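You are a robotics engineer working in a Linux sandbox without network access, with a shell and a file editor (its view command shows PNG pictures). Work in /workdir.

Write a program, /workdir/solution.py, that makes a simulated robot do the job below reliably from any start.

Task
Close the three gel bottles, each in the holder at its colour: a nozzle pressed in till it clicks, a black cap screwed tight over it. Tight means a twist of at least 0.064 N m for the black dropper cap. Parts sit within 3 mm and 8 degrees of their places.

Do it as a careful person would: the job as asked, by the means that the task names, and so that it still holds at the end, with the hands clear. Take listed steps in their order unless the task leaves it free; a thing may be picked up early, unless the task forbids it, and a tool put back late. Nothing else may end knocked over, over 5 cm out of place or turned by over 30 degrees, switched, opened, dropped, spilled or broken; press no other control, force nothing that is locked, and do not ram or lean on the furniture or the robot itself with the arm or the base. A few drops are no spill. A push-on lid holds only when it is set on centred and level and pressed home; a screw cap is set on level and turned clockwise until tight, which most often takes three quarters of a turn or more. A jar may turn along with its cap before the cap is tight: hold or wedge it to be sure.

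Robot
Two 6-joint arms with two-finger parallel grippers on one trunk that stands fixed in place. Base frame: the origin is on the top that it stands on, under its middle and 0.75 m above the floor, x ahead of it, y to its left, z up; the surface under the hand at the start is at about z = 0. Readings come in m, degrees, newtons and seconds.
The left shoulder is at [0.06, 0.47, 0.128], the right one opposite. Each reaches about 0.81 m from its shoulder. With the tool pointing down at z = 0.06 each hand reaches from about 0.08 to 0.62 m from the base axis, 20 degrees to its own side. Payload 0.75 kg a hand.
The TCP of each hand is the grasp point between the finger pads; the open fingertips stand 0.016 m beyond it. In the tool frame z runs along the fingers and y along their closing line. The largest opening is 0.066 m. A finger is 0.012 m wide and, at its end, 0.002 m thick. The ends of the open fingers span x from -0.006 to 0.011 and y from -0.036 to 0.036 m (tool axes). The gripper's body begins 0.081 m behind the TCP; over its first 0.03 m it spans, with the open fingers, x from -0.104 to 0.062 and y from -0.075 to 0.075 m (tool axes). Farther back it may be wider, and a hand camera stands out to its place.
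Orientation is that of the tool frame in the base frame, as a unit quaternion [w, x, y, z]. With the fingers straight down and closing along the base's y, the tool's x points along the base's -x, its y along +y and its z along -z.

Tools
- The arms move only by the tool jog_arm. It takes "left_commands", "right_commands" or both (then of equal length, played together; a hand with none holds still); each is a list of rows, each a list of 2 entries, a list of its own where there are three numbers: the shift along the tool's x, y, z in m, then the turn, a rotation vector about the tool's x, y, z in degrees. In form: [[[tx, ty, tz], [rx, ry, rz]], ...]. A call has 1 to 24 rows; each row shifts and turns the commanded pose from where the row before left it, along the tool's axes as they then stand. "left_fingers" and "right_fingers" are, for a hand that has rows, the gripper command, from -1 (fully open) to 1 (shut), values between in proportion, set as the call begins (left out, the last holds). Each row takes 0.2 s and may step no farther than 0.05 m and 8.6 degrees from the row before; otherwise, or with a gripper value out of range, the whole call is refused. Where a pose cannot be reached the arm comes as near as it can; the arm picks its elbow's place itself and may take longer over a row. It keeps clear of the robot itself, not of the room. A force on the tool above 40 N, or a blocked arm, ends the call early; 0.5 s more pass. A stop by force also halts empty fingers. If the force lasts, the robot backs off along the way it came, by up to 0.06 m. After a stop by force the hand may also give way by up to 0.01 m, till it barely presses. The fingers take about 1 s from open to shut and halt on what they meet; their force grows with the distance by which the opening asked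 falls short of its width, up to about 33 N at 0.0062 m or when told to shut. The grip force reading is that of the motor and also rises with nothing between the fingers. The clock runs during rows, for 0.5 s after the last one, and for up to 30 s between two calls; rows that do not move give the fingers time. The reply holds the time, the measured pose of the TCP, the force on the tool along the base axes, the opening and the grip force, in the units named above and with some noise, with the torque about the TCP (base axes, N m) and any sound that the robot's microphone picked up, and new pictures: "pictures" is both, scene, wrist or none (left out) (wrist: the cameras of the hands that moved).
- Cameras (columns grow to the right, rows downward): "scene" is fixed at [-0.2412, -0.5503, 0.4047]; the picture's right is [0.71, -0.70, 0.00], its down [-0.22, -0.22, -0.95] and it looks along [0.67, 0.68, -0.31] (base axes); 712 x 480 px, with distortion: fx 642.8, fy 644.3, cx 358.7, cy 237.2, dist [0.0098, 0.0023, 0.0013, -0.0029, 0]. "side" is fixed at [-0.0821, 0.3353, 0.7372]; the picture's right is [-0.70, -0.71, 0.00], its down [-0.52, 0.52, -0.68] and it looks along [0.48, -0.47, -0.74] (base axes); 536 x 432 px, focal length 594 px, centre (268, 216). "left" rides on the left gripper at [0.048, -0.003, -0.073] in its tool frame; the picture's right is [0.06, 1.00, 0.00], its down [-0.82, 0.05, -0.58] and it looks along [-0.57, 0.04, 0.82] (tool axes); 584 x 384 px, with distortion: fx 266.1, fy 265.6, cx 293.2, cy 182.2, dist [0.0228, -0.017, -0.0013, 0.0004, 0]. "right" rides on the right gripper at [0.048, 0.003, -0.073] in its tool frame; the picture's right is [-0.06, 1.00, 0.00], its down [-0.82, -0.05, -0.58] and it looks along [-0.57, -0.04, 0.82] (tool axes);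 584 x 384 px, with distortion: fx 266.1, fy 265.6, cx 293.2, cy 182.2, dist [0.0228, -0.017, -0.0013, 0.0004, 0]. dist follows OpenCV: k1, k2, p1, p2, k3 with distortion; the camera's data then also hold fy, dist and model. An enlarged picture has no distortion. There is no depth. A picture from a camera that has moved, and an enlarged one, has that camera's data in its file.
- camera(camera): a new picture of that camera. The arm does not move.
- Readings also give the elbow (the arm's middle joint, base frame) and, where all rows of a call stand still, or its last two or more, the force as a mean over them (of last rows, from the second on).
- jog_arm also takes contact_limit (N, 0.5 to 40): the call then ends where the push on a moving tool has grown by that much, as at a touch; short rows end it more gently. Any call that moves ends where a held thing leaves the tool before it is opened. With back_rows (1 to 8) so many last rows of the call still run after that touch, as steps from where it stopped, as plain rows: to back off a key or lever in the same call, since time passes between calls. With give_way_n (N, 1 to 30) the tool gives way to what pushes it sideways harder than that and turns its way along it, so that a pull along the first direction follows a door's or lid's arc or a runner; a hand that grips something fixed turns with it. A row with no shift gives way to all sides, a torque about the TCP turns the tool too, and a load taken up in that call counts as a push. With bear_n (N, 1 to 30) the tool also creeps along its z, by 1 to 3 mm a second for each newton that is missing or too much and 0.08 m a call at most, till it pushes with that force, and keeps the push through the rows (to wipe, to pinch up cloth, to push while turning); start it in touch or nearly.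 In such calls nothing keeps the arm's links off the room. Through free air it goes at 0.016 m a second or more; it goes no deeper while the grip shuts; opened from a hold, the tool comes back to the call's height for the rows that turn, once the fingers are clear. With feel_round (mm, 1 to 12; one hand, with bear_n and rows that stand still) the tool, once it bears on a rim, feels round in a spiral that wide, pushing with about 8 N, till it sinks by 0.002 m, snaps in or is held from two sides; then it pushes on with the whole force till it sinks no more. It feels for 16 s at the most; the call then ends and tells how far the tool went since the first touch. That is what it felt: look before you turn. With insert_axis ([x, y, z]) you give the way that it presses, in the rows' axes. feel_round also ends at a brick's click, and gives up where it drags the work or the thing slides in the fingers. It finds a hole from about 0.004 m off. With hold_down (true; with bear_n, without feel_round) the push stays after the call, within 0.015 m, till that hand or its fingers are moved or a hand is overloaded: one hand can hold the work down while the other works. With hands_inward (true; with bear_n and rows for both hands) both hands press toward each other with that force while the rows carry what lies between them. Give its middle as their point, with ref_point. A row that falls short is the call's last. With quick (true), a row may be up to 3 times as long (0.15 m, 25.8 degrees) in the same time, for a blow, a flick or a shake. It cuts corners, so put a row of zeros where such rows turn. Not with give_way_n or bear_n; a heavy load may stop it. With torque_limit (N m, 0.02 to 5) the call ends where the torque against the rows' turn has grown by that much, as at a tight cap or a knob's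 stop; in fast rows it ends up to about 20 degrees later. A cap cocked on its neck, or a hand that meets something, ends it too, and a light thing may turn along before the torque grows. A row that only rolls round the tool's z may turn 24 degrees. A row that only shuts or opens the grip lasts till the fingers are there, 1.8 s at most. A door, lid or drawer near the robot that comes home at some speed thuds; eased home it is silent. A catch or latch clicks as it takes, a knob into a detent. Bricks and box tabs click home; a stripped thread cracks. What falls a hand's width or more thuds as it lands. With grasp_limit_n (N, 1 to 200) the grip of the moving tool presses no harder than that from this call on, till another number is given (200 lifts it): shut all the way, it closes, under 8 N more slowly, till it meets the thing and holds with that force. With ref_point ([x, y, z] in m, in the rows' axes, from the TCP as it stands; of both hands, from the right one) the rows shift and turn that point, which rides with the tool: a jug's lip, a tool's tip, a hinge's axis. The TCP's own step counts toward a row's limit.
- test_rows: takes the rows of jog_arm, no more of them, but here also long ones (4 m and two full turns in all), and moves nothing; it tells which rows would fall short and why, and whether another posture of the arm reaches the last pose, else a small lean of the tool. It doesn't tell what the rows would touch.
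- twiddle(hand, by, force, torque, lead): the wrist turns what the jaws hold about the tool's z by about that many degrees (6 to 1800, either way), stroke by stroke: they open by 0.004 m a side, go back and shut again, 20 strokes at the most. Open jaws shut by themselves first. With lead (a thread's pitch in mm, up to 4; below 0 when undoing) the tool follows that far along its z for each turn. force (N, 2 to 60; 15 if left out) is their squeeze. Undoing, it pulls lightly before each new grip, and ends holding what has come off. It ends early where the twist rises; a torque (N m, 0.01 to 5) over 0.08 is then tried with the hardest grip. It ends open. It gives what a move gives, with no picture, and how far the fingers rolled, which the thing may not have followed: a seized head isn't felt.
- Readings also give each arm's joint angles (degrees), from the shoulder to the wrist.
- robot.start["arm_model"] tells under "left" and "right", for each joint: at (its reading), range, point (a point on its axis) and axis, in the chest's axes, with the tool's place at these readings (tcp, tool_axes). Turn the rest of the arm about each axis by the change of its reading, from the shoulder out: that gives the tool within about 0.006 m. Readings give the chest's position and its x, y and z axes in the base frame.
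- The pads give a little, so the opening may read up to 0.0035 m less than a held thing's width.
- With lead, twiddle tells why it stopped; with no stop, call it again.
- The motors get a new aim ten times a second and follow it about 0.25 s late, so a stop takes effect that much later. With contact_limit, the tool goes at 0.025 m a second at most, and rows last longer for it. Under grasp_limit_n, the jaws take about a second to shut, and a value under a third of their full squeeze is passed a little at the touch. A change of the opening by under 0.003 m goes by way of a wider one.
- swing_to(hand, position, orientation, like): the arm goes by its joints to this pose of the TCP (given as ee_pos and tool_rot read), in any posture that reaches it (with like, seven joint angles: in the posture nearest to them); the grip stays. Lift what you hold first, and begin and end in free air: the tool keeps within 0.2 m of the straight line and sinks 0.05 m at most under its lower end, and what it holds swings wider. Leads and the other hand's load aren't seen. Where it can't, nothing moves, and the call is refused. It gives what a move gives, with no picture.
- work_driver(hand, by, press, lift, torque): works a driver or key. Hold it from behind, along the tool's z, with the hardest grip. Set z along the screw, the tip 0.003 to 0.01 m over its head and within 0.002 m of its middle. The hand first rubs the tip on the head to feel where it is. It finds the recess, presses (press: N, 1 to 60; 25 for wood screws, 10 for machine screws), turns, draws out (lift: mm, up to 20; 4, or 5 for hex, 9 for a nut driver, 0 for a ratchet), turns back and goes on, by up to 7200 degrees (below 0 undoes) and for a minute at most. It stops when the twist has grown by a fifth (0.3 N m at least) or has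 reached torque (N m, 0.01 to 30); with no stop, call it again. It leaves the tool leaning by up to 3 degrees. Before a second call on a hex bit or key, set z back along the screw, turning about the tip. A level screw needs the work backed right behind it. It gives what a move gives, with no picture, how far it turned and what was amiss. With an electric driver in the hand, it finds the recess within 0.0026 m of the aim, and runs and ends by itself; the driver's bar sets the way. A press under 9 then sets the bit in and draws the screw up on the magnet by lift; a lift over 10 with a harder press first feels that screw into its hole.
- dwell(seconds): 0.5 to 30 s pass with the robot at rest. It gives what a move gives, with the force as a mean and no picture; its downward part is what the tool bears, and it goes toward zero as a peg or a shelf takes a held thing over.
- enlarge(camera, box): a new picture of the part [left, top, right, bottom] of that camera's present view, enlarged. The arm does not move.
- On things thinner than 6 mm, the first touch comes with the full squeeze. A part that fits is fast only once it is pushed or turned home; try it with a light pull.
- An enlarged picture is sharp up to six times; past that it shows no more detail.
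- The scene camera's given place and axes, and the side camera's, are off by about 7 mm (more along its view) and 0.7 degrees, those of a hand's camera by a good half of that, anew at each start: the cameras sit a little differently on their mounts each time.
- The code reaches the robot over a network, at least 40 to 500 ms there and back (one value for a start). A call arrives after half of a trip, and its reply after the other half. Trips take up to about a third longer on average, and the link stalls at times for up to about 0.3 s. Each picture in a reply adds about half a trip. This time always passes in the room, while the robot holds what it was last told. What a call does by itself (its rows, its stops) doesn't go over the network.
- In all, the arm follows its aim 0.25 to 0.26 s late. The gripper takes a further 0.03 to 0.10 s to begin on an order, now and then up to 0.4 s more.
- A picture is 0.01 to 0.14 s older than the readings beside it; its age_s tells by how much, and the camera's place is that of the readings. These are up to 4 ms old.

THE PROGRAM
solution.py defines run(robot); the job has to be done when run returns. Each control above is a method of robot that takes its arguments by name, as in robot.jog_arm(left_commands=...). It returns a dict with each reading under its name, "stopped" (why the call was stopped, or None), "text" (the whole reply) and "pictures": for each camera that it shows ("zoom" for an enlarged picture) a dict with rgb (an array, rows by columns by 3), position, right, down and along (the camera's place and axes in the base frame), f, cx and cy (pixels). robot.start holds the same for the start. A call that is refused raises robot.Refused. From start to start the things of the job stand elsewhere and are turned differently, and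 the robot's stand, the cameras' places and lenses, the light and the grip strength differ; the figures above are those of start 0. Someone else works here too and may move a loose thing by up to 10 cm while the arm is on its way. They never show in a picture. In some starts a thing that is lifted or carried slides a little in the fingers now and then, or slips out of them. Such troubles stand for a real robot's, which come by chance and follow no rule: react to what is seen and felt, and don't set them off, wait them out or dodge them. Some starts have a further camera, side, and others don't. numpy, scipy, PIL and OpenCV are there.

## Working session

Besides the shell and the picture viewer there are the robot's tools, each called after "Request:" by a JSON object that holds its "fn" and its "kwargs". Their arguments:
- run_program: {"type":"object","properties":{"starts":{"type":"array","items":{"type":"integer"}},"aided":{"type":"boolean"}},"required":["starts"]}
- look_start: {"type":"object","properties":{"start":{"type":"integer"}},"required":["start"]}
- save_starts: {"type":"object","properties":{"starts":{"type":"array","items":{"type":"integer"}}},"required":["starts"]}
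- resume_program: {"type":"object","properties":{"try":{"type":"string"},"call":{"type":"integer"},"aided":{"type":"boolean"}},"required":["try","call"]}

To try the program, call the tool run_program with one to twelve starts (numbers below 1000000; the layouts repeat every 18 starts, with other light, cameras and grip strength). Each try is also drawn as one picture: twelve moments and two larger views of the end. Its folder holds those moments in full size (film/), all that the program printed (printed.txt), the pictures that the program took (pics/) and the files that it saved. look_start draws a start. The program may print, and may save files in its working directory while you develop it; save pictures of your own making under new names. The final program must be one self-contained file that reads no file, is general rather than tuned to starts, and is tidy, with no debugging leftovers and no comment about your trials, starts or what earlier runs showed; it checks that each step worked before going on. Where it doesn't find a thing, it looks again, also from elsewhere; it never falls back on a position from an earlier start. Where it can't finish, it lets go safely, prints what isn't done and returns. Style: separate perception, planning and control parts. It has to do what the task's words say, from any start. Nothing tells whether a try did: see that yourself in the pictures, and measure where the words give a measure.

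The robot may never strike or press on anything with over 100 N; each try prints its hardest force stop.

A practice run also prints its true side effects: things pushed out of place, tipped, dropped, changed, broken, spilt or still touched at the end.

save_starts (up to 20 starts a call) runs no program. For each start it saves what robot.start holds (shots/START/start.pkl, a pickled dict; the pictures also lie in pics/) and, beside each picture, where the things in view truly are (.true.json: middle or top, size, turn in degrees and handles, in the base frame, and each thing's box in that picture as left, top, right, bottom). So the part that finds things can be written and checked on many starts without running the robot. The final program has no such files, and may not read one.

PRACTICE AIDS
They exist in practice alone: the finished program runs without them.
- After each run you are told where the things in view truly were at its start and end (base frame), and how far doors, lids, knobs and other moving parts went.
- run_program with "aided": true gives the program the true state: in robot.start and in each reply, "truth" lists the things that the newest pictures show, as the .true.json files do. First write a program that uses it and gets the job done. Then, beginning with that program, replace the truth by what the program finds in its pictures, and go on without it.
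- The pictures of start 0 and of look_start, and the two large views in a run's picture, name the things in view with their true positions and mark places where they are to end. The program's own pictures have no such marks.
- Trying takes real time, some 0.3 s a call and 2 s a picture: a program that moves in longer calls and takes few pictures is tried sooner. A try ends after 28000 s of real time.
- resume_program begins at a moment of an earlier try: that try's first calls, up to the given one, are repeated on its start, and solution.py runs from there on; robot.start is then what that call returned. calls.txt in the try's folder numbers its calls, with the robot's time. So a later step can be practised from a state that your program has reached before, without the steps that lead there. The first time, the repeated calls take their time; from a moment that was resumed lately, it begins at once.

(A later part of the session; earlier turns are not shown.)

```bash
cd /workdir && cat dev/src/40_control* dev/xlog.py dev/build.py dev/off.py dev/replay.py
```

```text
# ======================================================================================
# Control
# ======================================================================================

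STILL = [[0, 0, 0], [0, 0, 0]]


class Trouble(Exception):
    """A step did not work out."""


class NoWay(Trouble):
    """A move was not begun, as there is no room for it."""


def paced(chain, path, pace):
    """Joint angles along a path, one set for each row, that start and end gently."""
    poses = chain.pose(path)
    steps = inverse(poses[:-1]) @ poses[1:]
    lengths = np.maximum(np.linalg.norm(steps[:, :3, 3], axis=1) / (35 * MM),
                         np.linalg.norm(turn_vector(steps[:, :3, :3]), axis=1) / (7.5 * DEG))
    marks = np.r_[0, np.cumsum(lengths + 1e-9)]
    for count in itertools.count(1):
        row = np.arange(count)
        strides = np.minimum(pace, np.minimum(0.3 * (row + 1), 0.04 * 2.2 ** np.minimum(count - 1 - row, 5)))
        if strides.sum() >= marks[-1]:
            reached = np.cumsum(strides) * marks[-1] / strides.sum()
            return np.array([np.interp(reached, marks, angles) for angles in path.T]).T


def ramp(start, end, rows):
    return list(np.linspace(start, end, rows + 1)[1:])


class Arm:
    """Drives one arm. Its joints are springs between aim and reading, and friction gives each some play."""

    STIFFNESS = np.array([43, 265, 227, 10, 37, 10.0])      # N m per radian
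    SHOULDER, WRIST = [1], [3, 4]

    def __init__(self, robot, side):
        self.robot, self.side, self.model = robot, side, ArmModel(robot.start, side)
        self.slack = np.zeros(6)
        self.note(robot.start)

    def note(self, reply):
        self.reply, self.opening = reply, reply[f"{self.side}_opening"]
        self.q = self.model.chain.joints(tool_reading(reply, self.side))

    @property
    def pose(self):
        return self.model.pose(self.q)

    @property
    def aims(self):
        return self.q + self.slack

    @property
    def twist(self):
        """The torque with which the wrist turns the tool clockwise about its z, friction included."""
        return -np.dot(self.reply[f"{self.side}_wrist_torque"], self.pose[:3, 2])

    def steady_twist(self):
        """The mean of a few readings of the twist."""
        twists = []
        for _ in range(4):
            self.aim([self.aims] * 2)
            twists.append(self.twist)
        return np.mean(twists)

    def heard(self, sound):
        return sound in str(self.reply.get("heard"))

    def lever(self, q):
        return np.linalg.norm((self.model.chain.links(q)[2] - self.model.chain.shoulder)[:2])

    def sag(self, q):
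        """How far the joints' aims lead them at the middle of their play."""
        return np.array([0, 0.5 - 2.75 * self.lever(q), -0.55, 0, 0.12, 0]) * DEG

    def play(self, q):
        return np.array([0.15, max(0.3, 1.7 * self.lever(q)), 0.42, 0.2, 0.2, 0.2]) * DEG

    def jog(self, rows, opening=None, **options):
        if opening is not None:
            options[f"{self.side}_fingers"] = float(np.clip(1 - 2 * opening / WIDE_OPEN, -1, 1))
        self.note(self.robot.jog_arm(**{f"{self.side}_commands": rows}, **options))

    def aim(self, aims, **options):
        """Lead the joints' aims from where they are through a list of others."""
        poses = self.model.chain.pose(np.array([q + self.sag(q) for q in (self.aims, *aims)]))
        rows = [[step[:3, 3].round(7).tolist(), (turn_vector(step[:3, :3]) / DEG).round(5).tolist()]
                for step in inverse(poses[:-1]) @ poses[1:]]
        for first in range(0, len(rows), 24):
            self.jog(rows[first:first + 24], **options)
            if self.reply["stopped"]:
                self.slack = -self.sag(self.q)
                raise Trouble(f"the {self.side} arm stopped: {self.reply['stopped']}")
        self.slack = aims[-1] - self.q

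    def follow(self, *paths, pace=1.0, free=True, **options):
        """Move along joint paths. In free air the joints are known to end at the edge of their play."""
        aims, q, slack = [], self.q, self.slack
        for path in paths:
            for stop in paced(self.model.chain, np.vstack([q, path]), pace):
                q, slack = stop, np.clip(slack + 25 * (stop - q), -self.play(stop), self.play(stop))
                aims.append(q + slack)
        self.aim(aims, **options)
        if free:
            self.slack = slack

    def slide(self, pose, pace=0.3, **options):
        """Move the tool in a straight line."""
        path = straight(self.model, self.pose, pose)
        if not (joint_room(self.model, path) > 0).all():
            raise Trouble(f"the {self.side} arm cannot reach")
        self.follow(path, pace=pace, **options)

    def relax(self):
        self.aim(ramp(self.aims, self.q, 2))

    def trim(self, point, target, across, up):
        """Bring a point that rides on the tool near a target by short pulses of the wrist and the shoulder."""
        self.relax()
        boost, allowed = np.zeros(6), np.array([across, across, up])
        for _ in range(6):
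            here = apply(self.pose, point)
            miss = (target - here) / allowed
            if np.hypot(*miss[:2]) < 1 and abs(miss[2]) < 1:
                break
            slopes = self.model.chain.jacobian(self.model.true_joints(self.q), here) / allowed[:, None]
            for joints in (self.WRIST, self.WRIST + self.SHOULDER):
                step = np.zeros(6)
                step[joints] = np.linalg.lstsq(slopes[:, joints], miss, rcond=None)[0]
                if np.abs(miss - slopes @ step).max() < 0.9:
                    break
            step[np.abs(step) * np.linalg.norm(slopes, axis=0) < 0.4] = 0
            before, beyond = self.q, self.q + step + np.sign(step) * (self.play(self.q) + boost)
            self.aim([*ramp(self.aims, beyond, 3), beyond, beyond, before + step])
            stuck = np.abs(self.q - before) < 0.3 * np.abs(step)
            boost = stuck * (boost + 0.12 * DEG)

    def way_down(self, point):
        """How a point that rides on the tool moves for each metre that the shoulder lowers it."""
        way = self.model.chain.jacobian(self.model.true_joints(self.q), apply(self.pose, point))[:, 1]
        return -way / way[2]

    def lower(self, depth):
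        """Sink by the shoulder alone, which keeps the other joints stuck where they are."""
        reach = self.model.chain.jacobian(self.q, self.pose[:3, 3])[2, 1]
        goal = self.aims
        goal[1] = self.q[1] - depth / reach + self.play(self.q)[1]
        self.aim(ramp(self.aims, goal, 4))

    def press(self, force, rows=4):
        """Push straight down on what the tool rests on."""
        torques = -force * self.model.chain.jacobian(self.q, self.pose[:3, 3])[2]
        self.aim(ramp(self.aims, self.q + torques / self.STIFFNESS + np.clip(torques, -1, 1) * self.play(self.q), rows))

    def bear(self, force):
        """Push down till the tool sinks no more."""
        for _ in range(5):
            height = self.pose[2, 3]
            self.press(force)
            if height - self.pose[2, 3] < 0.7 * MM:
                break

    def roll(self, angle):
        """Turn the tool clockwise about its z by the last joint alone, and wait for a steady reading."""
        goal = self.aims
        goal[5] += self.model.chain.sign * angle
        self.aim(ramp(self.aims, goal, int(abs(angle) / (8 * DEG)) + 1) + [goal] * 2)

    def grip(self, opening, force=200):
        aims = self.aims
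        self.jog([STILL], opening, grasp_limit_n=force)
        self.slack = aims - self.q

    def look(self):
        self.aim([self.aims], pictures="wrist")
        return self.model.place(View(self.reply, self.side))

# ---------------------------------------------------------------- development logging
def d6(a, b):
    d = difference(a, b); return np.r_[d[:3] * 1000, d[3:] / DEG].round(1)
R = [None]
def tag(): return f"{R[0].n:4d} {R[0].last.get('clock', 0):6.0f}"
def spy(owner, name, after=None, before=None):
    plain = owner[name] if isinstance(owner, dict) else getattr(owner, name)
    def wrapped(*a, **k):
        keep = before(*a, **k) if before else None
        out = plain(*a, **k)
        if after: after(out, keep, *a, **k)
        return out
    owner.__setitem__(name, wrapped) if isinstance(owner, dict) else setattr(owner, name, wrapped)
G = globals()
def pos(p): return f"{p} {(p.middle * 1000).round()} lean {lean(p.pose) / DEG:.0f} sc {p.score:.2f}"
spy(G, 'in_hand', lambda out, keep, part, view: say(tag(), '  in_hand', d6(inverse(view.tool) @ out.pose, inverse(view.tool) @ part.pose), f'{out.score:.2f}', 'foot', ((inverse(view.tool) @ out.pose)[:3, 3] * 1000).round(1), 'op', round(view.opening * 1000, 1)))
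spy(G, 'confirm', lambda out, keep, part, views, scene: say(tag(), '  confirm', part, len(views), *((d6(out.pose, part.pose), f'{out.score:.2f}') if out else ('GONE',))))
spy(G, 'track_holder', lambda out, keep, scene, views: say(tag(), '  holder', out, d6(scene.holder, keep), f"{fixture_score('holder', scene.holder, masked(views, scene.parts)):.2f}"), lambda scene, views: scene.holder)
spy(G, 'track_stack', lambda out, keep, scene, c, view: say(tag(), '  stack', out, d6(scene.stacks[c][0].pose, keep), 'vs pocket', d6(scene.stacks[c][0].pose, scene.seat(BOTTLE, c))[:2]), lambda scene, c, view: scene.stacks[c][0].pose)
spy(G, 'review', lambda out, keep, scene, views, held=None: say(tag(), 'review', len(views), '; '.join(pos(p) for p in scene.loose), 'cpu', round(time.process_time())))
spy(Calibration, 'solve', lambda out, keep, c: say(tag(), 'calibration', bool(out), round(c.agreement(), 2) if 'board' in c.places else None, [(m.errors / DEG).round(1) for m in c.models.values()], 'leaflet', out and out.leaflet is not None))
spy(Arm, 'trim', lambda out, keep, arm, point, target, *a: say(tag(), '  trim', keep[0], '->', ((apply(arm.pose, point) - target) * 1000).round(1), 'calls', R[0].n - keep[1]), lambda arm, point, target, *a: (((apply(arm.pose, point) - target) * 1000).round(1), R[0].n))
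J = [None]
def rel(arm, what):
    job = J[0]; h = job.hold; txt = ''
    if h:
        P = arm.pose @ h.pose; seats = [job.scene.seat(h.part.kind, c) for c in job.scene.lacking(h.part.kind)]
        s = min(seats, key=lambda s: np.linalg.norm((s - P)[:2, 3]))
        txt = f"foot {((P - s)[:3, 3] * 1000).round(1) if np.linalg.norm((s - P)[:2, 3]) < .015 else (P[:3, 3] * 1000).round(1)} lean {lean(P) / DEG:.1f}"
    say(tag(), '  ' + what, txt, 'op', round(arm.opening * 1000, 1), 'F', arm.reply[arm.side + '_force'], arm.reply.get('heard') or '')
spy(Arm, 'press', lambda out, keep, arm, f, **k: rel(arm, f'press {f}'))
spy(Arm, 'lower', lambda out, keep, arm, d: rel(arm, f'lower {d * 1000:.1f}'))
spy(Arm, 'grip', lambda out, keep, arm, o, f=200: o == 0 and rel(arm, 'shut'))
spy(Arm, 'steady_twist', lambda out, keep, arm: say(tag(), '  steady', round(out, 3)))
spy(Arm, 'jog', lambda out, keep, arm, *a, **k: (arm.reply['stopped'] or arm.reply.get('heard')) and say(tag(), '  !!', arm.side, arm.reply['stopped'], arm.reply.get('heard')))
spy(Job, 'stroke', lambda out, keep, job, arm, room, tw: (say(tag(), '  stroke', out, round(room / DEG), 'n', len(tw) - 3, ' '.join(f'{t * 100:.0f}' for t in tw[keep:])), rel(arm, 'end')), lambda job, arm, room, tw: len(tw))
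def cap_seen(out, keep, part, views, *a):
    job = J[0]
    if job.hold and part is job.hold.part and len(views) == 2:
        s = min((job.scene.seat(CAP, c) for c in job.scene.lacking(CAP)), key=lambda s: np.linalg.norm((s - out.pose)[:2, 3]))
        say(tag(), '  cap seen', d6(out.pose, part.pose), f'{out.score:.2f}', 'vs seat', ((out.pose - s)[:3, 3] * 1000).round(1))
spy(G, 'refine', cap_seen)
spy(Job, 'look_closer', lambda out, keep, job, p: say(tag(), 'closer', d6(p.pose, keep), pos(p)), lambda job, p: p.pose)
def on_pick(job, part, move):
    checkpoint(job, R[0], str(R[0].n))
    say(tag(), 'PICK', pos(part), move.side, f'slant {move.slant / DEG:.0f} cost {move.cost:.1f}', 'last' if move.last else f'to {(move.target[:3, 3] * 1000).round()} lean {lean(move.target) / DEG:.0f}')
spy(Job, 'pick', before=on_pick)
spy(Job, 'assemble', lambda out, keep, job, c, t: say(tag(), 'DONE', c, len(job.scene.stacks[c])))
spy(Job, 'recover', before=lambda job: say(tag(), 'RECOVER', job.focus, job.hold and job.hold.part))
spy(Job, 'let_go', before=lambda job: say(tag(), 'LET GO'))
plain_print = print
def print(*a):
    say(tag(), 'PRINT', *a); plain_print(*a)
spy(Job, '__init__', lambda out, keep, job, robot: J.__setitem__(0, job))
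plain_run = run
RESUME = None
def run(robot):
    R[0] = robot = Proxy(robot)
    try:
        if RESUME:
            job = J[0] = restore(RESUME, robot); job.variants = itertools.cycle(SWEEP_VARIANTS[1:] + SWEEP_VARIANTS[:1])
            for kind in KINDS: job.install(kind)
            print(job.undone())
        else: plain_run(robot)
    except Exception:
        say(traceback.format_exc()); plain_print(traceback.format_exc()[-400:])
    say(tag(), 'END cpu', round(time.process_time()))
import glob,sys
def source(): return ''.join(open(f).read() for f in sorted(glob.glob('/workdir/dev/src/*.py')))
if __name__=='__main__':
    H=open('/workdir/dev/harness.py').read()
    open('/workdir/dev/sol.py','w').write(source()+H.replace("LOG = open('log.txt', 'w')","LOG = None"))
    if len(sys.argv)>1:
        open('/workdir/solution.py','w').write(source()+(H+open(sys.argv[1]).read() if sys.argv[1]!='final' else ''))
import sys,pickle,glob,time; sys.path.insert(0,'/workdir/dev')
from sol import *
def crop(v,p,size=200,span=None,draw=True):
    c=v.project(p.middle); half=(span or p.kind.length*.75)*v.scale(p.middle); k=size/2/half
    A=np.array([[k,0,size/2-k*c[0]],[0,k,size/2-k*c[1]]]); im=cv2.warpAffine(v.image,A,(size,size),flags=cv2.INTER_CUBIC).clip(0,255).astype(np.uint8)
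    for p in ([p] if draw is True else draw or []):
        E=p.edges(v,p.pose); px,n=v.edge_pixels(p.pose,E)
        for i in range(len(px)):
            a,w=support(v,p.pose,E[[i]],.4e-3)[:,0]; u=px[i]*k+A[:,2]
            col=(0,0,255) if w==0 else (0,255,0) if a/w>.5 else (255,255,0) if a/w>0 else (255,0,255)
            cv2.circle(im,(int(u[0]*16),int(u[1]*16)),16,col,-1,cv2.LINE_AA,4)
    return im
def sheet(ims,cols,name='/workdir/dev/m.png',scale=1):
    ims=[np.clip(i,0,255).astype(np.uint8) for i in ims]
    while len(ims)%cols: ims.append(ims[0]*0)
    im=np.vstack([np.hstack(ims[i:i+cols]) for i in range(0,len(ims),cols)])[...,::-1]
    cv2.imwrite(name,cv2.resize(im,None,fx=scale,fy=scale,interpolation=cv2.INTER_AREA))
def views_of(L,models,lo=1,hi=10**9):
    out=[]
    for n,name,kw,r in L:
        if lo<=n<=hi and name!='start' and 'clock' in r:
            for s in SIDES:
                if s in r.get('pictures',{}):
                    v=View(unpack(r),s); v.n=n; v.truth=r.get('truth'); out.append(models[s].place(v) if models else v)
    return out
def truths(L):
    T={}
    for n,name,kw,r in L:
        for t in r.get('truth') or []: T.setdefault((t['name'],tuple(np.round(t['centre'],2))),t)
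    return list(T.values())
"""Run solution.py offline against a logged try, as far as the log goes."""
import sys,os,runpy,pickle; sys.path.insert(0,'/workdir/dev')
from sol import read_log,unpack
L=read_log(sys.argv[1]+'/log.pkl'); os.makedirs('/tmp/rp',exist_ok=True); os.chdir('/tmp/rp')
class End(BaseException): pass
class Robot:
    Refused=type('Refused',(Exception,),{}); start=unpack(L[0][3]); i=0
    def __getattr__(self,name):
        def call(**kw):
            self.i+=1
            if self.i>=len(L): raise End
            r=L[self.i][3]; return unpack(r) if r.get('pictures') else r
        return call
try: runpy.run_path('/workdir/solution.py')['run'](Robot())
except End: print('log ended')
```

```bash
cd /workdir && ls runs | tail; cat runs/016_start367/log.txt | cut -c1-220 | head -330
```

```text
014_start227
015_start361
015_start363
015_start367
015_start370
015_start371
015_start374
016_start367
016_start370
016_start371
  43    111 calibration True 0.8 [array([-1.2, -0.3, -0. ,  2.8, -0.4, -1. ,  0.2, -0.1, -0.1]), array([-0.6, -0.6,  0.6,  1.7, -1.1,  1.6,  0.3, -0. , -0.2])] leaflet True
  43    111   holder True [-0.  0. -0.  0.  0.  0.] 0.71
  43    111 review 20 red bottle [252. 319.  39.] lean 0 sc 0.81; green bottle [442. 243.  39.] lean 0 sc 0.82; blue bottle [484. 416.  18.] lean 91 sc 0.92; cap [334. -81.  26.] lean 0 sc 0.98; cap [440. -49.  26.] lean
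checkpoint 43 call 43 clock 110.6 cpu 42
  43    111 PICK green bottle [442. 243.  39.] lean 0 sc 0.82 left slant 0 cost 0.3 last
  45    145   confirm green bottle 1 [-1.1  0.5 -0.   0.   0.  -1.6] 0.87
  50    153   trim [ 0.   0.7 -0.9] -> [-0.2  0.6  0.6] calls 3
  51    154   shut  op 33.6 F [-2.4, 2.1, 0.0] 
  53    157   in_hand [-1.1 -0.3  0.2  0.4 -0.2  0.4] 0.83 foot [ 1.1 -0.2 56.2] op 33.6
  55    163   in_hand [ 0.  -0.2  0.6  0.2  0.3 -0. ] 0.73 foot [ 1.  -0.4 57. ] op 33.6
  55    163   holder True [ 0.3 -0.8  0.   0.   0.   0. ] 0.57
  58    168   trim [-2.9 -0.2 -0.5] -> [ 0.2 -0.1 -0.9] calls 2
  59    169   lower 6.6 foot [ 0.5  0.4 17.7] lean 0.8 op 33.6 F [-2.0, -0.2, 2.1] 
  60    170   press 3.5 foot [-0.2 -0.  17.2] lean 0.8 op 33.6 F [2.2, -3.8, 5.2] 
  62    173   press 3 foot [-0.2 -0.4 -0.4] lean 0.2 op 33.6 F [0.3, -1.5, 3.8] 
  63    175   press 3 foot [-0.4 -0.5 -0.4] lean 0.3 op 33.6 F [-0.8, -1.9, 8.6] 
  67    180 DONE green 1
checkpoint 67 call 67 clock 179.6 cpu 45
  67    180 PICK red bottle [252. 319.  39.] lean 0 sc 0.81 left slant 0 cost 0.3 last
  69    186   confirm red bottle 1 [-0.7 -0.7 -0.   0.   0.  -2.6] 0.90
  75    195   trim [ 0.5  0.8 -0.2] -> [-0.3 -0.2 -0.4] calls 4
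  76    197   shut  op 33.5 F [2.1, -1.8, 0.5] 
  78    200   in_hand [-0.5  0.2  0.2 -0.  -0.1  1.3] 0.82 foot [ 1.4  0.2 55.4] op 33.5
  80    207   in_hand [-0.  -0.5  0.6  0.3  0.2  0.1] 0.77 foot [ 1.2 -0.2 56.1] op 33.5
  80    207   holder True [0.3 0.4 0.  0.  0.  0.5] 0.84
  83    211   trim [-0.3  1.2 -0.6] -> [ 0.4  0.2 -0.6] calls 2
  84    213   lower 6.9 foot [ 2.  -0.4 19.5] lean 0.3 op 33.4 F [0.7, -0.9, 2.6] 
  85    214   press 3.5 foot [ 0.5 -0.5 17.9] lean 0.4 op 33.4 F [0.3, -2.4, 3.4] 
  87    217   press 3 foot [ 0.  -0.9 -0.4] lean 0.2 op 33.4 F [0.3, 0.6, 4.7] 
  88    218   press 3 foot [-0.1 -0.9 -0.5] lean 0.2 op 33.4 F [-0.2, -0.9, 5.9] 
  92    223 DONE red 1
  98    239 closer [-1.5 -0.3 -1.9  2.6  0.4  0.9] blue bottle [482. 416.  18.] lean 88 sc 0.76
checkpoint 98 call 98 clock 239.2 cpu 54
  98    239 PICK blue bottle [482. 416.  18.] lean 88 sc 0.76 left slant -44 cost 3.1 to [120.  60.   0.] lean 0
 101    254   confirm blue bottle 1 [-1.7 -0.8 -1.  -0.4  1.6 -0.4] 0.83
 110    269   trim [ 0.2  1.1 -1.5] -> [0.1 0.4 1.9] calls 7
 111    270   shut  op 33.4 F [3.8, 1.1, -0.4] 
 113    273   in_hand [-0.4  0.1 -1.4  0.3 -1.5 -0.2] 0.89 foot [24.2  0.  36.5] op 33.4
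 116    286   in_hand [-0.1  0.1 -0.9 -0.1  0.8  0.5] 0.67 foot [24.3 -0.  35.4] op 33.4
 118    290   press 2.5 foot [119.7  58.8   3. ] lean 0.5 op 33.4 F [-2.8, 3.0, 8.2] 
 119    291   press 2.5 foot [119.6  58.9   2.9] lean 0.5 op 33.4 F [1.8, -3.7, 9.1] 
checkpoint 123 call 123 clock 296.1 cpu 57
 123    296 PICK blue bottle [119.  59.  30.] lean 0 sc 0.76 left slant 0 cost 0.2 last
 126    304   confirm blue bottle 1 [ 1.6 -0.6 -0.   0.   0.  -0.1] 0.93
 132    314   trim [-0.8 -0.6 -0.7] -> [-0.3 -0.1  0.3] calls 4
 133    315   shut  op 33.1 F [0.3, -2.4, 0.3] 
 135    318   in_hand [-0.1  0.2 -0.5  0.2 -0.   0.1] 0.85 foot [ 2.4  0.1 55.2] op 33.1
 137    322   in_hand [-0.  -0.3  0.3  0.3  0.3 -0. ] 0.73 foot [ 2.3 -0.2 55.8] op 33.1
 137    322   holder True [-0.1 -0.3  0.   0.   0.  -0.1] 0.90
 140    327   trim [0.5 1.7 0. ] -> [ 0.4 -0.2 -0.6] calls 2
 141    328   lower 6.9 foot [-0.3  0.4 18.5] lean 0.5 op 33.1 F [-2.9, 5.9, 0.5] 
 142    329   press 3.5 foot [-0.4 -0.5 15.9] lean 0.3 op 33.1 F [0.8, -2.0, 3.1] 
 144    332   press 3 foot [ 0.4 -0.4 -0.3] lean 0.1 op 33.1 F [1.9, -6.1, 9.5] 
 148    337 DONE blue 1
checkpoint 148 call 148 clock 337.1 cpu 59
 148    337 PICK nozzle [441.  66.  22.] lean 0 sc 0.80 left slant 0 cost 0.6 last
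 150    343   confirm nozzle 1 [0.4 0.5 0.  0.  0.  0. ] 0.83
 157    354   trim [ 0.4  0.9 -2.9] -> [ 0.2  0.4 -0.5] calls 5
 158    356   shut  op 12.4 F [-0.7, 0.7, -0.4] 
 160    358   in_hand [ 0.   0.2 -1.1 -0.4  0.2 -0. ] 0.78 foot [ 1.7  0.1 29.1] op 12.4
 162    363   in_hand [ 0.   0.1  0.2 -0.1  0.1 -0. ] 0.74 foot [ 1.6  0.2 29.5] op 12.4
 162    363   stack True [ 0.7  0.8 -0.   0.   0.  -0.2] vs pocket [0.7 0.8]
 165    367   trim [ 0.1 -0.3 -0.1] -> [ 0.2 -0.3 -0.3] calls 1
 166    369   lower 7.2 foot [ 0.4 -0.3  9.7] lean 0.5 op 12.4 F [0.0, -2.6, 4.6] 
 167    370   press 3.5 foot [-0.5  0.   7.1] lean 0.5 op 12.4 F [3.4, -5.8, 7.7] 
 168    371   press 3 foot [-0.5  0.   6.6] lean 0.5 op 12.4 F [2.0, -4.3, 11.4] 
 169    373   press 9 foot [-0.5  0.2  5.4] lean 0.4 op 12.4 F [3.0, -5.0, 13.4] 
 170    374   !! left None snap
 170    374   press 13 foot [-0.4  0.5  1.2] lean 0.6 op 12.4 F [2.8, -4.6, 14.7] snap
 174    380 DONE blue 2
checkpoint 174 call 174 clock 379.5 cpu 61
 174    380 PICK nozzle [448. 140.  22.] lean 0 sc 0.62 left slant 0 cost 0.0 last
 176    384   confirm nozzle 1 [-0.1  0.5  0.   0.   0.   0. ] 0.80
 185    400   trim [ 0.8  0.4 -1.5] -> [ 0.5 -0.7  2.3] calls 7
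 186    401   shut  op 12.5 F [5.2, -5.0, 0.6] 
 188    404   in_hand [ 0.2  0.3 -1.1 -0.2  0.7  0. ] 0.74 foot [ 3.8  0.2 31.5] op 12.5
 190    408   in_hand [ 0.1 -0.  -0.2 -0.   0.2  0. ] 0.74 foot [ 3.8  0.3 31.8] op 12.5
 190    408   stack True [ 0.2  1.  -0.   0.   0.   0.2] vs pocket [0.2 1. ]
 199    423   trim [0.  0.5 0.3] -> [ 1.  -0.2 -0.3] calls 7
 200    424   lower 7.2 foot [ 0.9 -1.2  8.1] lean 0.9 op 12.5 F [-2.6, 3.1, 4.4] 
 201    426   press 3.5 foot [ 0.6 -0.5  6.3] lean 0.9 op 12.5 F [1.7, -4.6, 9.8] 
 202    427   press 3 foot [ 0.5 -0.9  5.4] lean 0.9 op 12.5 F [2.2, -2.4, 9.8] 
 203    428   press 3 foot [ 0.8 -0.6  4.1] lean 0.8 op 12.4 F [2.2, -1.9, 9.7] 
 204    430   press 3 foot [ 0.5 -0.7  3.4] lean 0.9 op 12.4 F [1.1, -2.2, 9.5] 
 205    431   press 9 foot [ 0.3 -0.2  0.3] lean 1.0 op 12.6 F [1.9, -1.6, 11.3] 
 206    432   !! left None snap
 206    432   press 13 foot [ 0.4 -0.1 -3. ] lean 1.0 op 12.6 F [1.2, -3.2, 18.0] snap
 210    438 DONE red 2
 216    452 closer [ 0.5  0.9  0.2 -0.4  1.7  0.1] nozzle [468.  98.   9.] lean 102 sc 0.78
checkpoint 216 call 216 clock 452.2 cpu 66
 216    452 PICK nozzle [468.  98.   9.] lean 102 sc 0.78 left slant 108 cost 6.4 to [293. 280.  20.] lean 102
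 219    467   confirm nozzle 1 [ 0.  -0.8  0.1 -0.   0.  -0. ] 0.85
 224    475   trim [ 1.8 -1.1  2.6] -> [ 0.1 -0.2 -0.2] calls 3
 225    476   shut  op 13.8 F [1.0, -1.1, 0.6] 
 227    478   in_hand [-1.8 -0.1 -2.5  0.4  0.4 -1.1] 0.79 foot [-16.4  -0.2   3.3] op 13.8
 230    487   in_hand [ 0.6  0.3  1.7  0.3  3.9 -0.6] 0.57 foot [-16.4  -0.2   4.7] op 13.7
 232    490   press 2.5 foot [293.9 280.2  22. ] lean 101.5 op 13.7 F [-0.4, 1.3, 14.7] 
 242    509 closer [-0.6  0.  -1.3  0.3  0.6 -1.4] nozzle [281. 281.  18.] lean 101 sc 0.82
checkpoint 242 call 242 clock 509.2 cpu 76
 242    509 PICK nozzle [281. 281.  18.] lean 101 sc 0.82 left slant -56 cost 6.0 to [280. 280.   9.] lean 0
 245    525   confirm nozzle 1 [ 0.4  0.2 -0.3 -0.2  0.8  1.1] 0.80
 249    531   trim [-0.1  0.9  0.7] -> [-0.5  0.5  0.3] calls 2
 250    532   shut  op 15.9 F [0.3, 1.8, 0.2] 
 250    532 PRINT Looking again: the nozzle is not firmly between the fingers.
 250    532 RECOVER [0.28 0.28 0.02] None
 264    564   holder False [0. 0. 0. 0. 0. 0.] 0.36
 264    564 review 4 cap [334. -81.  26.] lean 0 sc 0.98; cap [440. -49.  26.] lean 0 sc 0.98; cap [279. -19.  26.] lean 0 sc 0.98; nozzle [280. 281.  18.] lean 101 sc 0.86 cpu 83
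 270    584 closer [ 0.  -0.3  0.5  0.1 -0.  -0.4] nozzle [280. 281.  19.] lean 101 sc 0.79
checkpoint 270 call 270 clock 583.6 cpu 91
 270    584 PICK nozzle [280. 281.  19.] lean 101 sc 0.79 left slant -56 cost 5.9 to [280. 280.   9.] lean 0
 272    597   confirm nozzle 1 [ 0.5 -0.2 -0.3  0.   0.9 -0.1] 0.80
 276    603   trim [ 1.  -1.7  1.3] -> [0.2 0.2 0.3] calls 2
 277    604   shut  op 15.7 F [0.6, 1.6, 2.1] 
 277    604 PRINT Looking again: the nozzle is not firmly between the fingers.
 277    604 RECOVER [0.28 0.28 0.02] None
 291    636   holder False [0. 0. 0. 0. 0. 0.] 0.35
 291    636 review 4 cap [334. -81.  26.] lean 0 sc 0.98; cap [440. -49.  26.] lean 0 sc 0.98; cap [279. -19.  26.] lean 0 sc 0.98; nozzle [280. 281.  18.] lean 102 sc 0.85 cpu 98
 297    656 closer [ 0.3 -0.3  0.1  0.1  0.2 -0.7] nozzle [281. 281.  19.] lean 101 sc 0.80
checkpoint 297 call 297 clock 655.6 cpu 104
 297    656 PICK nozzle [281. 281.  19.] lean 101 sc 0.80 left slant -56 cost 6.0 to [280. 280.   9.] lean 0
 299    667   confirm nozzle 1 [-0.   0.1 -0.4 -0.1  0.8  0.6] 0.81
 308    682   trim [-1.7 -3.6  1.7] -> [ 1.4  0.6 -0.2] calls 7
 309    683   shut  op 16.0 F [0.5, 2.1, -0.3] 
 309    683 PRINT Looking again: the nozzle is not firmly between the fingers.
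 309    683 RECOVER [0.28 0.28 0.02] None
 323    716   holder False [0. 0. 0. 0. 0. 0.] 0.37
 323    716 review 4 cap [334. -81.  26.] lean 0 sc 0.98; cap [440. -49.  26.] lean 0 sc 0.98; cap [279. -19.  26.] lean 0 sc 0.98; nozzle [280. 283.  18.] lean 102 sc 0.84 cpu 111
 329    735 closer [ 0.2 -0.1 -0.1 -0.1  0.   0.5] nozzle [280. 283.  18.] lean 102 sc 0.81
checkpoint 329 call 329 clock 735.3 cpu 119
 329    735 PICK nozzle [280. 283.  18.] lean 102 sc 0.81 left slant -56 cost 6.1 to [280. 280.   9.] lean 0
 331    748   confirm nozzle 1 [ 0.4 -0.4 -0.5  0.   1.2 -0.5] 0.82
 335    754   trim [ 1.1 -0.2  0.7] -> [ 0.2 -0.2  0.4] calls 2
 336    755   shut  op 15.9 F [-0.1, -1.9, -1.0] 
 336    755 PRINT Looking again: the nozzle is not firmly between the fingers.
 336    755 RECOVER [0.28 0.28 0.02] None
 350    786   holder False [0. 0. 0. 0. 0. 0.] 0.36
 350    786 review 4 cap [334. -81.  26.] lean 0 sc 0.98; cap [440. -49.  26.] lean 0 sc 0.98; cap [279. -19.  26.] lean 0 sc 0.98; nozzle [-16. -55.  11.] lean 69 sc 0.68 cpu 122
 360    826 PRINT Looking again: the nozzle is not where it was.
 360    826 RECOVER [-0.02 -0.05  0.01] None
 373    879   holder False [0. 0. 0. 0. 0. 0.] 0.25
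 373    879 review 4 cap [334. -81.  26.] lean 0 sc 0.98; cap [440. -49.  26.] lean 0 sc 0.98; cap [279. -19.  26.] lean 0 sc 0.98 cpu 134
 373    879 PRINT Looking again: a nozzle is missing.
 373    879 RECOVER None None
 403    954   holder True [-0.5  0.7  0.   0.   0.  -0.3] 0.82
 403    954   confirm cap 3 [-0.   0.2  0.2  0.   0.  -0. ] 0.87
 403    954   confirm cap 3 [-0.6  0.8  0.1  0.   0.  -0. ] 0.95
 403    954   confirm cap 3 [ 0.2  0.2  0.2  0.   0.  -0. ] 0.98
 403    954 review 14 cap [334. -81.  26.] lean 0 sc 0.98; cap [440. -49.  26.] lean 0 sc 0.98; cap [279. -19.  26.] lean 0 sc 0.98; nozzle [281. 283.  18.] lean 101 sc 0.69 cpu 146
 410    982 closer [-0.5 -0.4  1.1  0.3 -1.2 -1.3] nozzle [280. 283.  19.] lean 102 sc 0.88
checkpoint 410 call 410 clock 981.9 cpu 153
 410    982 PICK nozzle [280. 283.  19.] lean 102 sc 0.88 left slant -56 cost 6.0 to [280. 280.   9.] lean 0
 413    995   confirm nozzle 1 [-0.2 -0.1 -0.6 -0.2  1.8  0.6] 0.82
 417   1001   trim [ 0.8 -0.3  0.4] -> [ 0.2 -0.1 -0.5] calls 2
 418   1002   shut  op 16.0 F [-0.2, -1.2, -0.6] 
 418   1002 PRINT Looking again: the nozzle is not firmly between the fingers.
 418   1002 RECOVER [0.28 0.28 0.02] None
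 432   1034   holder False [0. 0. 0. 0. 0. 0.] 0.45
 432   1034 review 4 cap [334. -81.  26.] lean 0 sc 0.98; cap [440. -49.  26.] lean 0 sc 0.98; cap [279. -19.  26.] lean 0 sc 0.98; nozzle [280. 282.  18.] lean 101 sc 0.86 cpu 160
 438   1054 closer [ 0.2 -0.1  0.7  0.  -0.7 -0.1] nozzle [280. 282.  19.] lean 102 sc 0.80
checkpoint 438 call 438 clock 1053.7 cpu 167
 438   1054 PICK nozzle [280. 282.  19.] lean 102 sc 0.80 left slant -56 cost 6.0 to [280. 280.   9.] lean 0
 440   1066   confirm nozzle 1 [ 0.1 -0.2 -0.5 -0.2  1.3  0.7] 0.82
 444   1072   trim [ 2.4 -0.1  1.5] -> [ 0.2 -0.5 -0.4] calls 2
 445   1073   shut  op 15.9 F [1.4, -3.5, 1.0] 
 445   1073 PRINT Looking again: the nozzle is not firmly between the fingers.
 445   1073 RECOVER [0.28 0.28 0.02] None
 459   1105   holder False [0. 0. 0. 0. 0. 0.] 0.40
 459   1105 review 4 cap [334. -81.  26.] lean 0 sc 0.98; cap [440. -49.  26.] lean 0 sc 0.98; cap [279. -19.  26.] lean 0 sc 0.98; nozzle [280. 283.  19.] lean 102 sc 0.85 cpu 174
 465   1124 closer [ 0.1 -0.2 -0.4  0.   0.8 -0.2] nozzle [280. 282.  18.] lean 101 sc 0.81
checkpoint 465 call 465 clock 1124.4 cpu 181
 465   1124 PICK nozzle [280. 282.  18.] lean 101 sc 0.81 left slant -56 cost 6.0 to [280. 280.   9.] lean 0
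 467   1136   confirm nozzle 1 [ 0.3 -0.1 -0.6 -0.   1.3 -0.1] 0.82
 471   1143   trim [ 0.1 -0.9  0.4] -> [ 0.5  0.3 -0.2] calls 2
 472   1144   shut  op 16.1 F [1.0, 0.3, -0.9] 
 472   1144 PRINT Looking again: the nozzle is not firmly between the fingers.
 472   1144 RECOVER [0.28 0.28 0.02] None
 486   1176   holder False [0. 0. 0. 0. 0. 0.] 0.41
 486   1176 review 4 cap [334. -81.  26.] lean 0 sc 0.98; cap [440. -49.  26.] lean 0 sc 0.98; cap [279. -19.  26.] lean 0 sc 0.98; nozzle [-16. -60.  11.] lean 69 sc 0.67 cpu 185
 496   1211 PRINT Looking again: the nozzle is not where it was.
 496   1211 RECOVER [-0.02 -0.06  0.01] None
 505   1241   holder False [0. 0. 0. 0. 0. 0.] 0.12
 505   1241 review 4 cap [334. -81.  26.] lean 0 sc 0.98; cap [440. -49.  26.] lean 0 sc 0.98; cap [279. -19.  26.] lean 0 sc 0.98 cpu 194
checkpoint 505 call 505 clock 1241.3 cpu 195
 505   1241 PICK cap [279. -19.  26.] lean 0 sc 0.98 left slant 0 cost 0.6 last
 508   1254   confirm cap 1 [ 1.6 -0.1  0.   0.   0.  -0. ] 0.92
 514   1263   trim [-1.4  1.8 -1.4] -> [-0.3 -0.  -0.4] calls 4
 515   1264   shut  op 24.8 F [3.2, -6.9, -0.2] 
 517   1267   in_hand [ 1.3 -0.1 -2.8  0.3 -1.6 -0. ] 0.75 foot [ 1.  -0.1 20.5] op 24.8
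 519   1272   in_hand [-0.2 -0.1  0.5 -0.3  0.6 -0. ] 0.78 foot [ 0.8 -0.1 21.1] op 24.8
 519   1272   stack True [ 0.1 -0.7 -0.   0.   0.  -0.2] vs pocket [0.8 0.1]
 524   1280   trim [-0.4 -0.2 -1.7] -> [-0.1  0.3  1.3] calls 3
 525   1281   lower 8.8 foot [ 1.1  0.  14.5] lean 0.2 op 24.8 F [-0.9, -1.8, 2.8] 
 526   1282   press 3.5 foot [-0.3  2.2  9.1] lean 0.7 op 24.8 F [1.0, -2.2, 3.5] 
 528   1285   press 3 foot [ 0.5 -0.4  7.1] lean 0.1 op 24.6 F [-0.6, -1.1, 9.6] 
 529   1286   press 3 foot [ 0.4 -0.4  7.1] lean 0.1 op 24.6 F [1.4, -2.0, 9.6] 
 542   1304   press 3 foot [ 1.1 -0.6  5.9] lean 1.5 op 24.5 F [0.7, -1.5, 9.2] 
 546   1310   stroke False 165 n 16 1 -2 5 7 4 4 4 3 3 5 4 1 3 3 9 2
 546   1310   end foot [ 0.7 -0.7  5.8] lean 1.8 op 24.5 F [-3.7, 3.8, 6.0] 
 553   1324   cap seen [-0.6 -0.3 -0.8 -0.2 -0.   0. ] 0.76 vs seat [ 0.4 -1.   5. ]
 558   1332   trim [ 1.5  0.9 -0.7] -> [ 0.5  0.2 -0.6] calls 5
 559   1333   shut foot [ 0.4 -1.1  5. ] lean 0.2 op 24.0 F [1.1, -1.3, -0.5] 
 560   1335   press 3 foot [ 0.4 -1.4  4.9] lean 0.3 op 24.0 F [-2.3, 3.4, 8.1] 
 573   1352   press 3 foot [ 0.7 -0.2  4. ] lean 1.8 op 24.0 F [-2.1, 1.5, 7.7] 
 586   1370   press 3 foot [ 1.6 -0.8  3.2] lean 1.9 op 24.0 F [-2.7, 3.0, 6.5] 
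 594   1381   stroke False 325 n 48 -0 5 8 1 5 4 7 3 6 3 3 9 -1 2 3 -0 -2 5 4 5 7 2 7 4 7 6 6 2 5 6 6 7
 594   1381   end foot [ 1.4 -1.1  2.7] lean 0.6 op 24.0 F [0.5, -3.1, 9.4] 
 601   1395   cap seen [-1.1  0.5  0.1 -0.2 -0.   0. ] 0.78 vs seat [ 0.4 -0.8  3. ]
 607   1405   trim [ 3.  -0.   0.3] -> [0.5 0.2 0.2] calls 6
 608   1406   shut foot [ 0.6 -0.8  2.9] lean 0.3 op 24.2 F [1.2, -2.0, -0.6] 
 609   1407   press 3 foot [ 0.6 -0.9  2.9] lean 0.4 op 24.2 F [1.0, -1.4, 9.9] 
 622   1425   press 3 foot [0.6 0.4 1.6] lean 4.3 op 23.9 F [1.7, -3.4, 10.2] 
 637   1444   steady 0.081
 639   1446   press 3 foot [ 1.2 -0.1  0.9] lean 3.9 op 24.1 F [-0.9, 2.3, 8.0] 
 644   1452   steady 0.14
 649   1456   steady 0.137
 654   1462   steady 0.306
 654   1462   stroke True 325 n 75 7 7 5 6 5 5 3 4 3 4 5 7 9 5 7 4 6 5 3 7 10 8 13 10 15 14 35
 654   1462   end foot [ 0.8 -0.4  0.4] lean 3.4 op 24.2 F [-0.3, -2.3, 9.6] 
 661   1474   cap seen [-0.5  0.7  0.6  0.1 -0.7  0. ] 0.76 vs seat [ 1.1 -0.4  1. ]
 665   1479 DONE blue 3
checkpoint 665 call 665 clock 1479.1 cpu 203
 665   1479 PICK cap [334. -81.  26.] lean 0 sc 0.98 right slant 0 cost 1.3 to [140.  40.   0.] lean 0
 668   1495   confirm cap 1 [ 0.2  0.8  0.   0.   0.  -0. ] 0.93
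 674   1505   trim [-1.2  0.7  0.1] -> [-0.6  0.3  0.9] calls 4
 675   1506   shut  op 25.1 F [-0.3, -1.0, 0.6] 
 677   1508   in_hand [ 0.2  0.2 -1.6 -0.1 -0.4 -0. ] 0.90 foot [ 0.3 -0.  23.1] op 25.1
 679   1513   in_hand [ 0.2  0.  -0.5 -0.1 -0.5 -0. ] 0.90 foot [ 0.4  0.1 22.6] op 25.1
 681   1517   press 2.5 foot [140.7  41.5   2. ] lean 0.3 op 25.1 F [1.5, 4.9, 10.8] 
checkpoint 685 call 685 clock 1522.3 cpu 206
 685   1522 PICK cap [141.  41.  17.] lean 0 sc 0.98 left slant 0 cost 0.7 last
 688   1534   confirm cap 1 [ 0.7 -0.5  0.   0.   0.  -0. ] 0.92
 695   1546   trim [-1.4 -0.6  0.6] -> [ 0.4  0.1 -0.2] calls 5
 696   1546   shut  op 24.6 F [-1.1, 3.3, 0.3] 
 698   1549   in_hand [ 0.3 -0.3 -2.8  0.6 -0.9  0. ] 0.87 foot [ 0.2 -0.2 21.1] op 24.6
 700   1555   in_hand [ 0.2 -0.2 -0.1  0.1 -0.2  0. ] 0.90 foot [ 0.  -0.2 21.1] op 24.5
 700   1555   stack True [ 1.1 -0.5 -0.   0.   0.  -0.3] vs pocket [1.3 0.5]
 709   1570   trim [ 1.2  1.2 -0.3] -> [ 0.1 -0.8 -0.4] calls 7
 710   1571   lower 7.1 foot [-0.  -1.1 14.5] lean 0.5 op 24.5 F [-1.5, 2.6, 0.1] 
 711   1573   press 3.5 foot [-1.6 -0.2 12.7] lean 1.0 op 24.5 F [0.7, -0.3, 3.0] 
 713   1575   press 3 foot [-0.1 -0.7  6.7] lean 0.2 op 24.5 F [3.2, -4.1, 10.8] 
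 714   1577   press 3 foot [-0.2 -0.7  6.7] lean 0.4 op 24.5 F [0.7, -1.6, 9.4] 
 727   1594   press 3 foot [-0.  -0.4  5.5] lean 2.9 op 24.3 F [0.1, 1.4, 4.4] 
 731   1600   stroke False 160 n 16 2 1 4 6 7 3 5 7 1 3 2 7 7 3 1 2
 731   1600   end foot [ 0.2 -0.4  4.9] lean 2.8 op 24.2 F [3.7, -3.7, 8.0] 
 738   1615   cap seen [-0.3 -0.8 -0.1 -0.4 -0.3  0. ] 0.51 vs seat [-0.  -1.5  5.1]
 744   1625   trim [-0.1 -0.1 -1.7] -> [-0.2  0.2 -1. ] calls 6
 745   1626   shut foot [-0.2 -1.8  5.2] lean 0.6 op 24.2 F [3.3, -4.2, 0.9] 
 746   1627   press 3 foot [ 0.1 -1.9  5. ] lean 0.8 op 24.0 F [2.6, -3.5, 8.9] 
 759   1645   press 3 foot [-1.3 -0.9  4. ] lean 2.2 op 24.0 F [-0.3, 0.9, 7.3] 
 772   1663   press 3 foot [-0.1 -0.4  2.9] lean 1.3 op 24.0 F [2.9, -1.8, 9.6] 
 780   1674   stroke False 325 n 48 7 3 4 4 3 6 6 4 1 4 3 7 2 6 -0 6 3 5 -2 7 -1 4 8 5 4 3 5 4 7 8 7 11
 780   1674   end foot [ 0.5 -0.8  2.3] lean 0.7 op 23.8 F [1.6, -2.1, 8.1] 
 787   1688   cap seen [-0.6 -0.3  0.1 -0.2  0.   0. ] 0.52 vs seat [-0.2 -1.3  2.5]
 792   1696   trim [ 0.  -0.4 -0.2] -> [0.5 0.1 0.8] calls 5
 793   1697   shut foot [-1.  -1.8  2.5] lean 0.4 op 24.4 F [2.2, -2.3, -0.2] 
 794   1699   press 3 foot [-0.8 -1.9  2.4] lean 0.6 op 24.3 F [0.6, -2.1, 6.4] 
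 808   1716   steady 0.06
 811   1720   press 3 foot [-1.  -0.6  1.4] lean 2.2 op 24.2 F [1.8, -2.8, 9.3] 
 826   1739   steady 0.144
 831   1744   steady 0.169
 831   1744   stroke True 325 n 72 7 2 6 5 5 11 8 4 2 12 8 9 6 5 4 1 -1 5 6 8 1 2 14 20
 831   1744   end foot [-0.1 -0.5  0.2] lean 2.3 op 24.0 F [0.6, -0.8, 6.1] 
 838   1756   cap seen [-0.7 -0.4  0.9 -0.3  0.2  0. ] 0.56 vs seat [-0.7 -1.1  1.1]
 842   1761 DONE red 3
 843   1766 PRINT Not done: the green bottle has no nozzle; the green bottle has no cap.
 843   1766 END cpu 210
```

```bash
cd /workdir && cat dev/harness.py; ls dev
```

```text
# ---------------------------------------------------------------- development harness
import pickle, os, time, json, traceback, glob
np.set_printoptions(precision=2, suppress=True, linewidth=170)
KIND = {k.name: k for k in (BOTTLE, NOZZLE, CAP)}
LOG = open('log.txt', 'w')
def say(*a):
    __import__("builtins").print(*a, file=LOG, flush=True)
class Proxy:
    def __init__(self, robot, n0=0):
        self.robot, self.start, self.Refused, self.n = robot, robot.start, robot.Refused, n0
        self.f = open('log.pkl', 'wb'); self.truth = {}; self.keep('start', {}, robot.start)
    def keep(self, name, kw, r):
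        slim = dict(r)
        if r.get('pictures'):
            slim['pictures'] = {c: dict(p, rgb=cv2.imencode('.png', np.asarray(p['rgb'], np.uint8), [cv2.IMWRITE_PNG_COMPRESSION, 1])[1]) for c, p in r['pictures'].items()}
        pickle.dump((self.n, name, kw, slim), self.f); self.f.flush(); self.last = r
    def __getattr__(self, name):
        def call(**kw):
            r = getattr(self.robot, name)(**kw); self.n += 1; self.keep(name, kw, r); return r
        return call
class Pick(pickle.Pickler):
    def persistent_id(self, o):
        if isinstance(o, Kind): return ('kind', o.name)
        if isinstance(o, Proxy): return ('robot', 0)
        if isinstance(o, type) and globals().get(o.__name__) is o and o.__module__ == Kind.__module__: return ('class', o.__name__)
    def reducer_override(self, o):
        if type(o).__module__ == Kind.__module__ and not isinstance(o, type):
            return copy.copyreg._reconstructor if False else __import__('copyreg')._reconstructor, (type(o), object, None), o.__dict__
        return NotImplemented
def checkpoint(job, robot, tag):
    with open(f'ck_{tag}.pkl', 'wb') as f: Pick(f).dump((robot.n, job))
    say('checkpoint', tag, 'call', robot.n, 'clock', robot.last.get('clock'), 'cpu', round(time.process_time()))
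def restore(path, robot):
    class Un(pickle.Unpickler):
        def persistent_load(self, p):
            return KIND[p[1]] if p[0] == 'kind' else robot if p[0] == 'robot' else globals()[p[1]]
    n, job = Un(open(path, 'rb')).load()
    if robot is not None: robot.n = n
    return job
def read_log(path):
    out = []
    with open(path, 'rb') as f:
        while True:
            try: n, name, kw, r = pickle.load(f)
            except (EOFError, pickle.UnpicklingError): return out
            out.append((n, name, kw, r))
def unpack(r):
    return dict(r, pictures={c: dict(p, rgb=cv2.imdecode(p['rgb'], 1)) for c, p in r['pictures'].items()})
__pycache__
an1.pkl
an1.py
an1.txt
an2.py
an3.py
an4.py
build.py
cal1.pkl
cal1.py
draw.py
fing1.pkl
fing1.py
fing2.pkl
fing2.py
fk1.py
fr1.py
fr2.npy
fr2.py
geo1.py
geo2.py
geo3.py
geo4.py
harness.py
lay.py
lay2.py
lib0.py
m.png
m2.png
mont.py
mont2.py
o.py
o1.txt
o2.txt
off.py
parts_0.pkl
parts_1.pkl
parts_10.pkl
parts_11.pkl
parts_12.pkl
parts_13.pkl
parts_14.pkl
parts_15.pkl
parts_16.pkl
parts_2.pkl
parts_3.pkl
parts_4.pkl
parts_5.pkl
parts_6.pkl
parts_7.pkl
parts_8.pkl
parts_9.pkl
rect1.py
rect2.py
replay.py
scene0.png
scene1.png
scene2.png
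sol.py
src
src_v1
t.py
t_cal.pkl
t_cal.py
t_lag.py
t_parts.py
t_plan.py
t_route.py
vis0.py
x1.py
x2.py
x3.py
x4.py
x5.py
x6.py
xc.py
xlog.py
zoomchk.py
```

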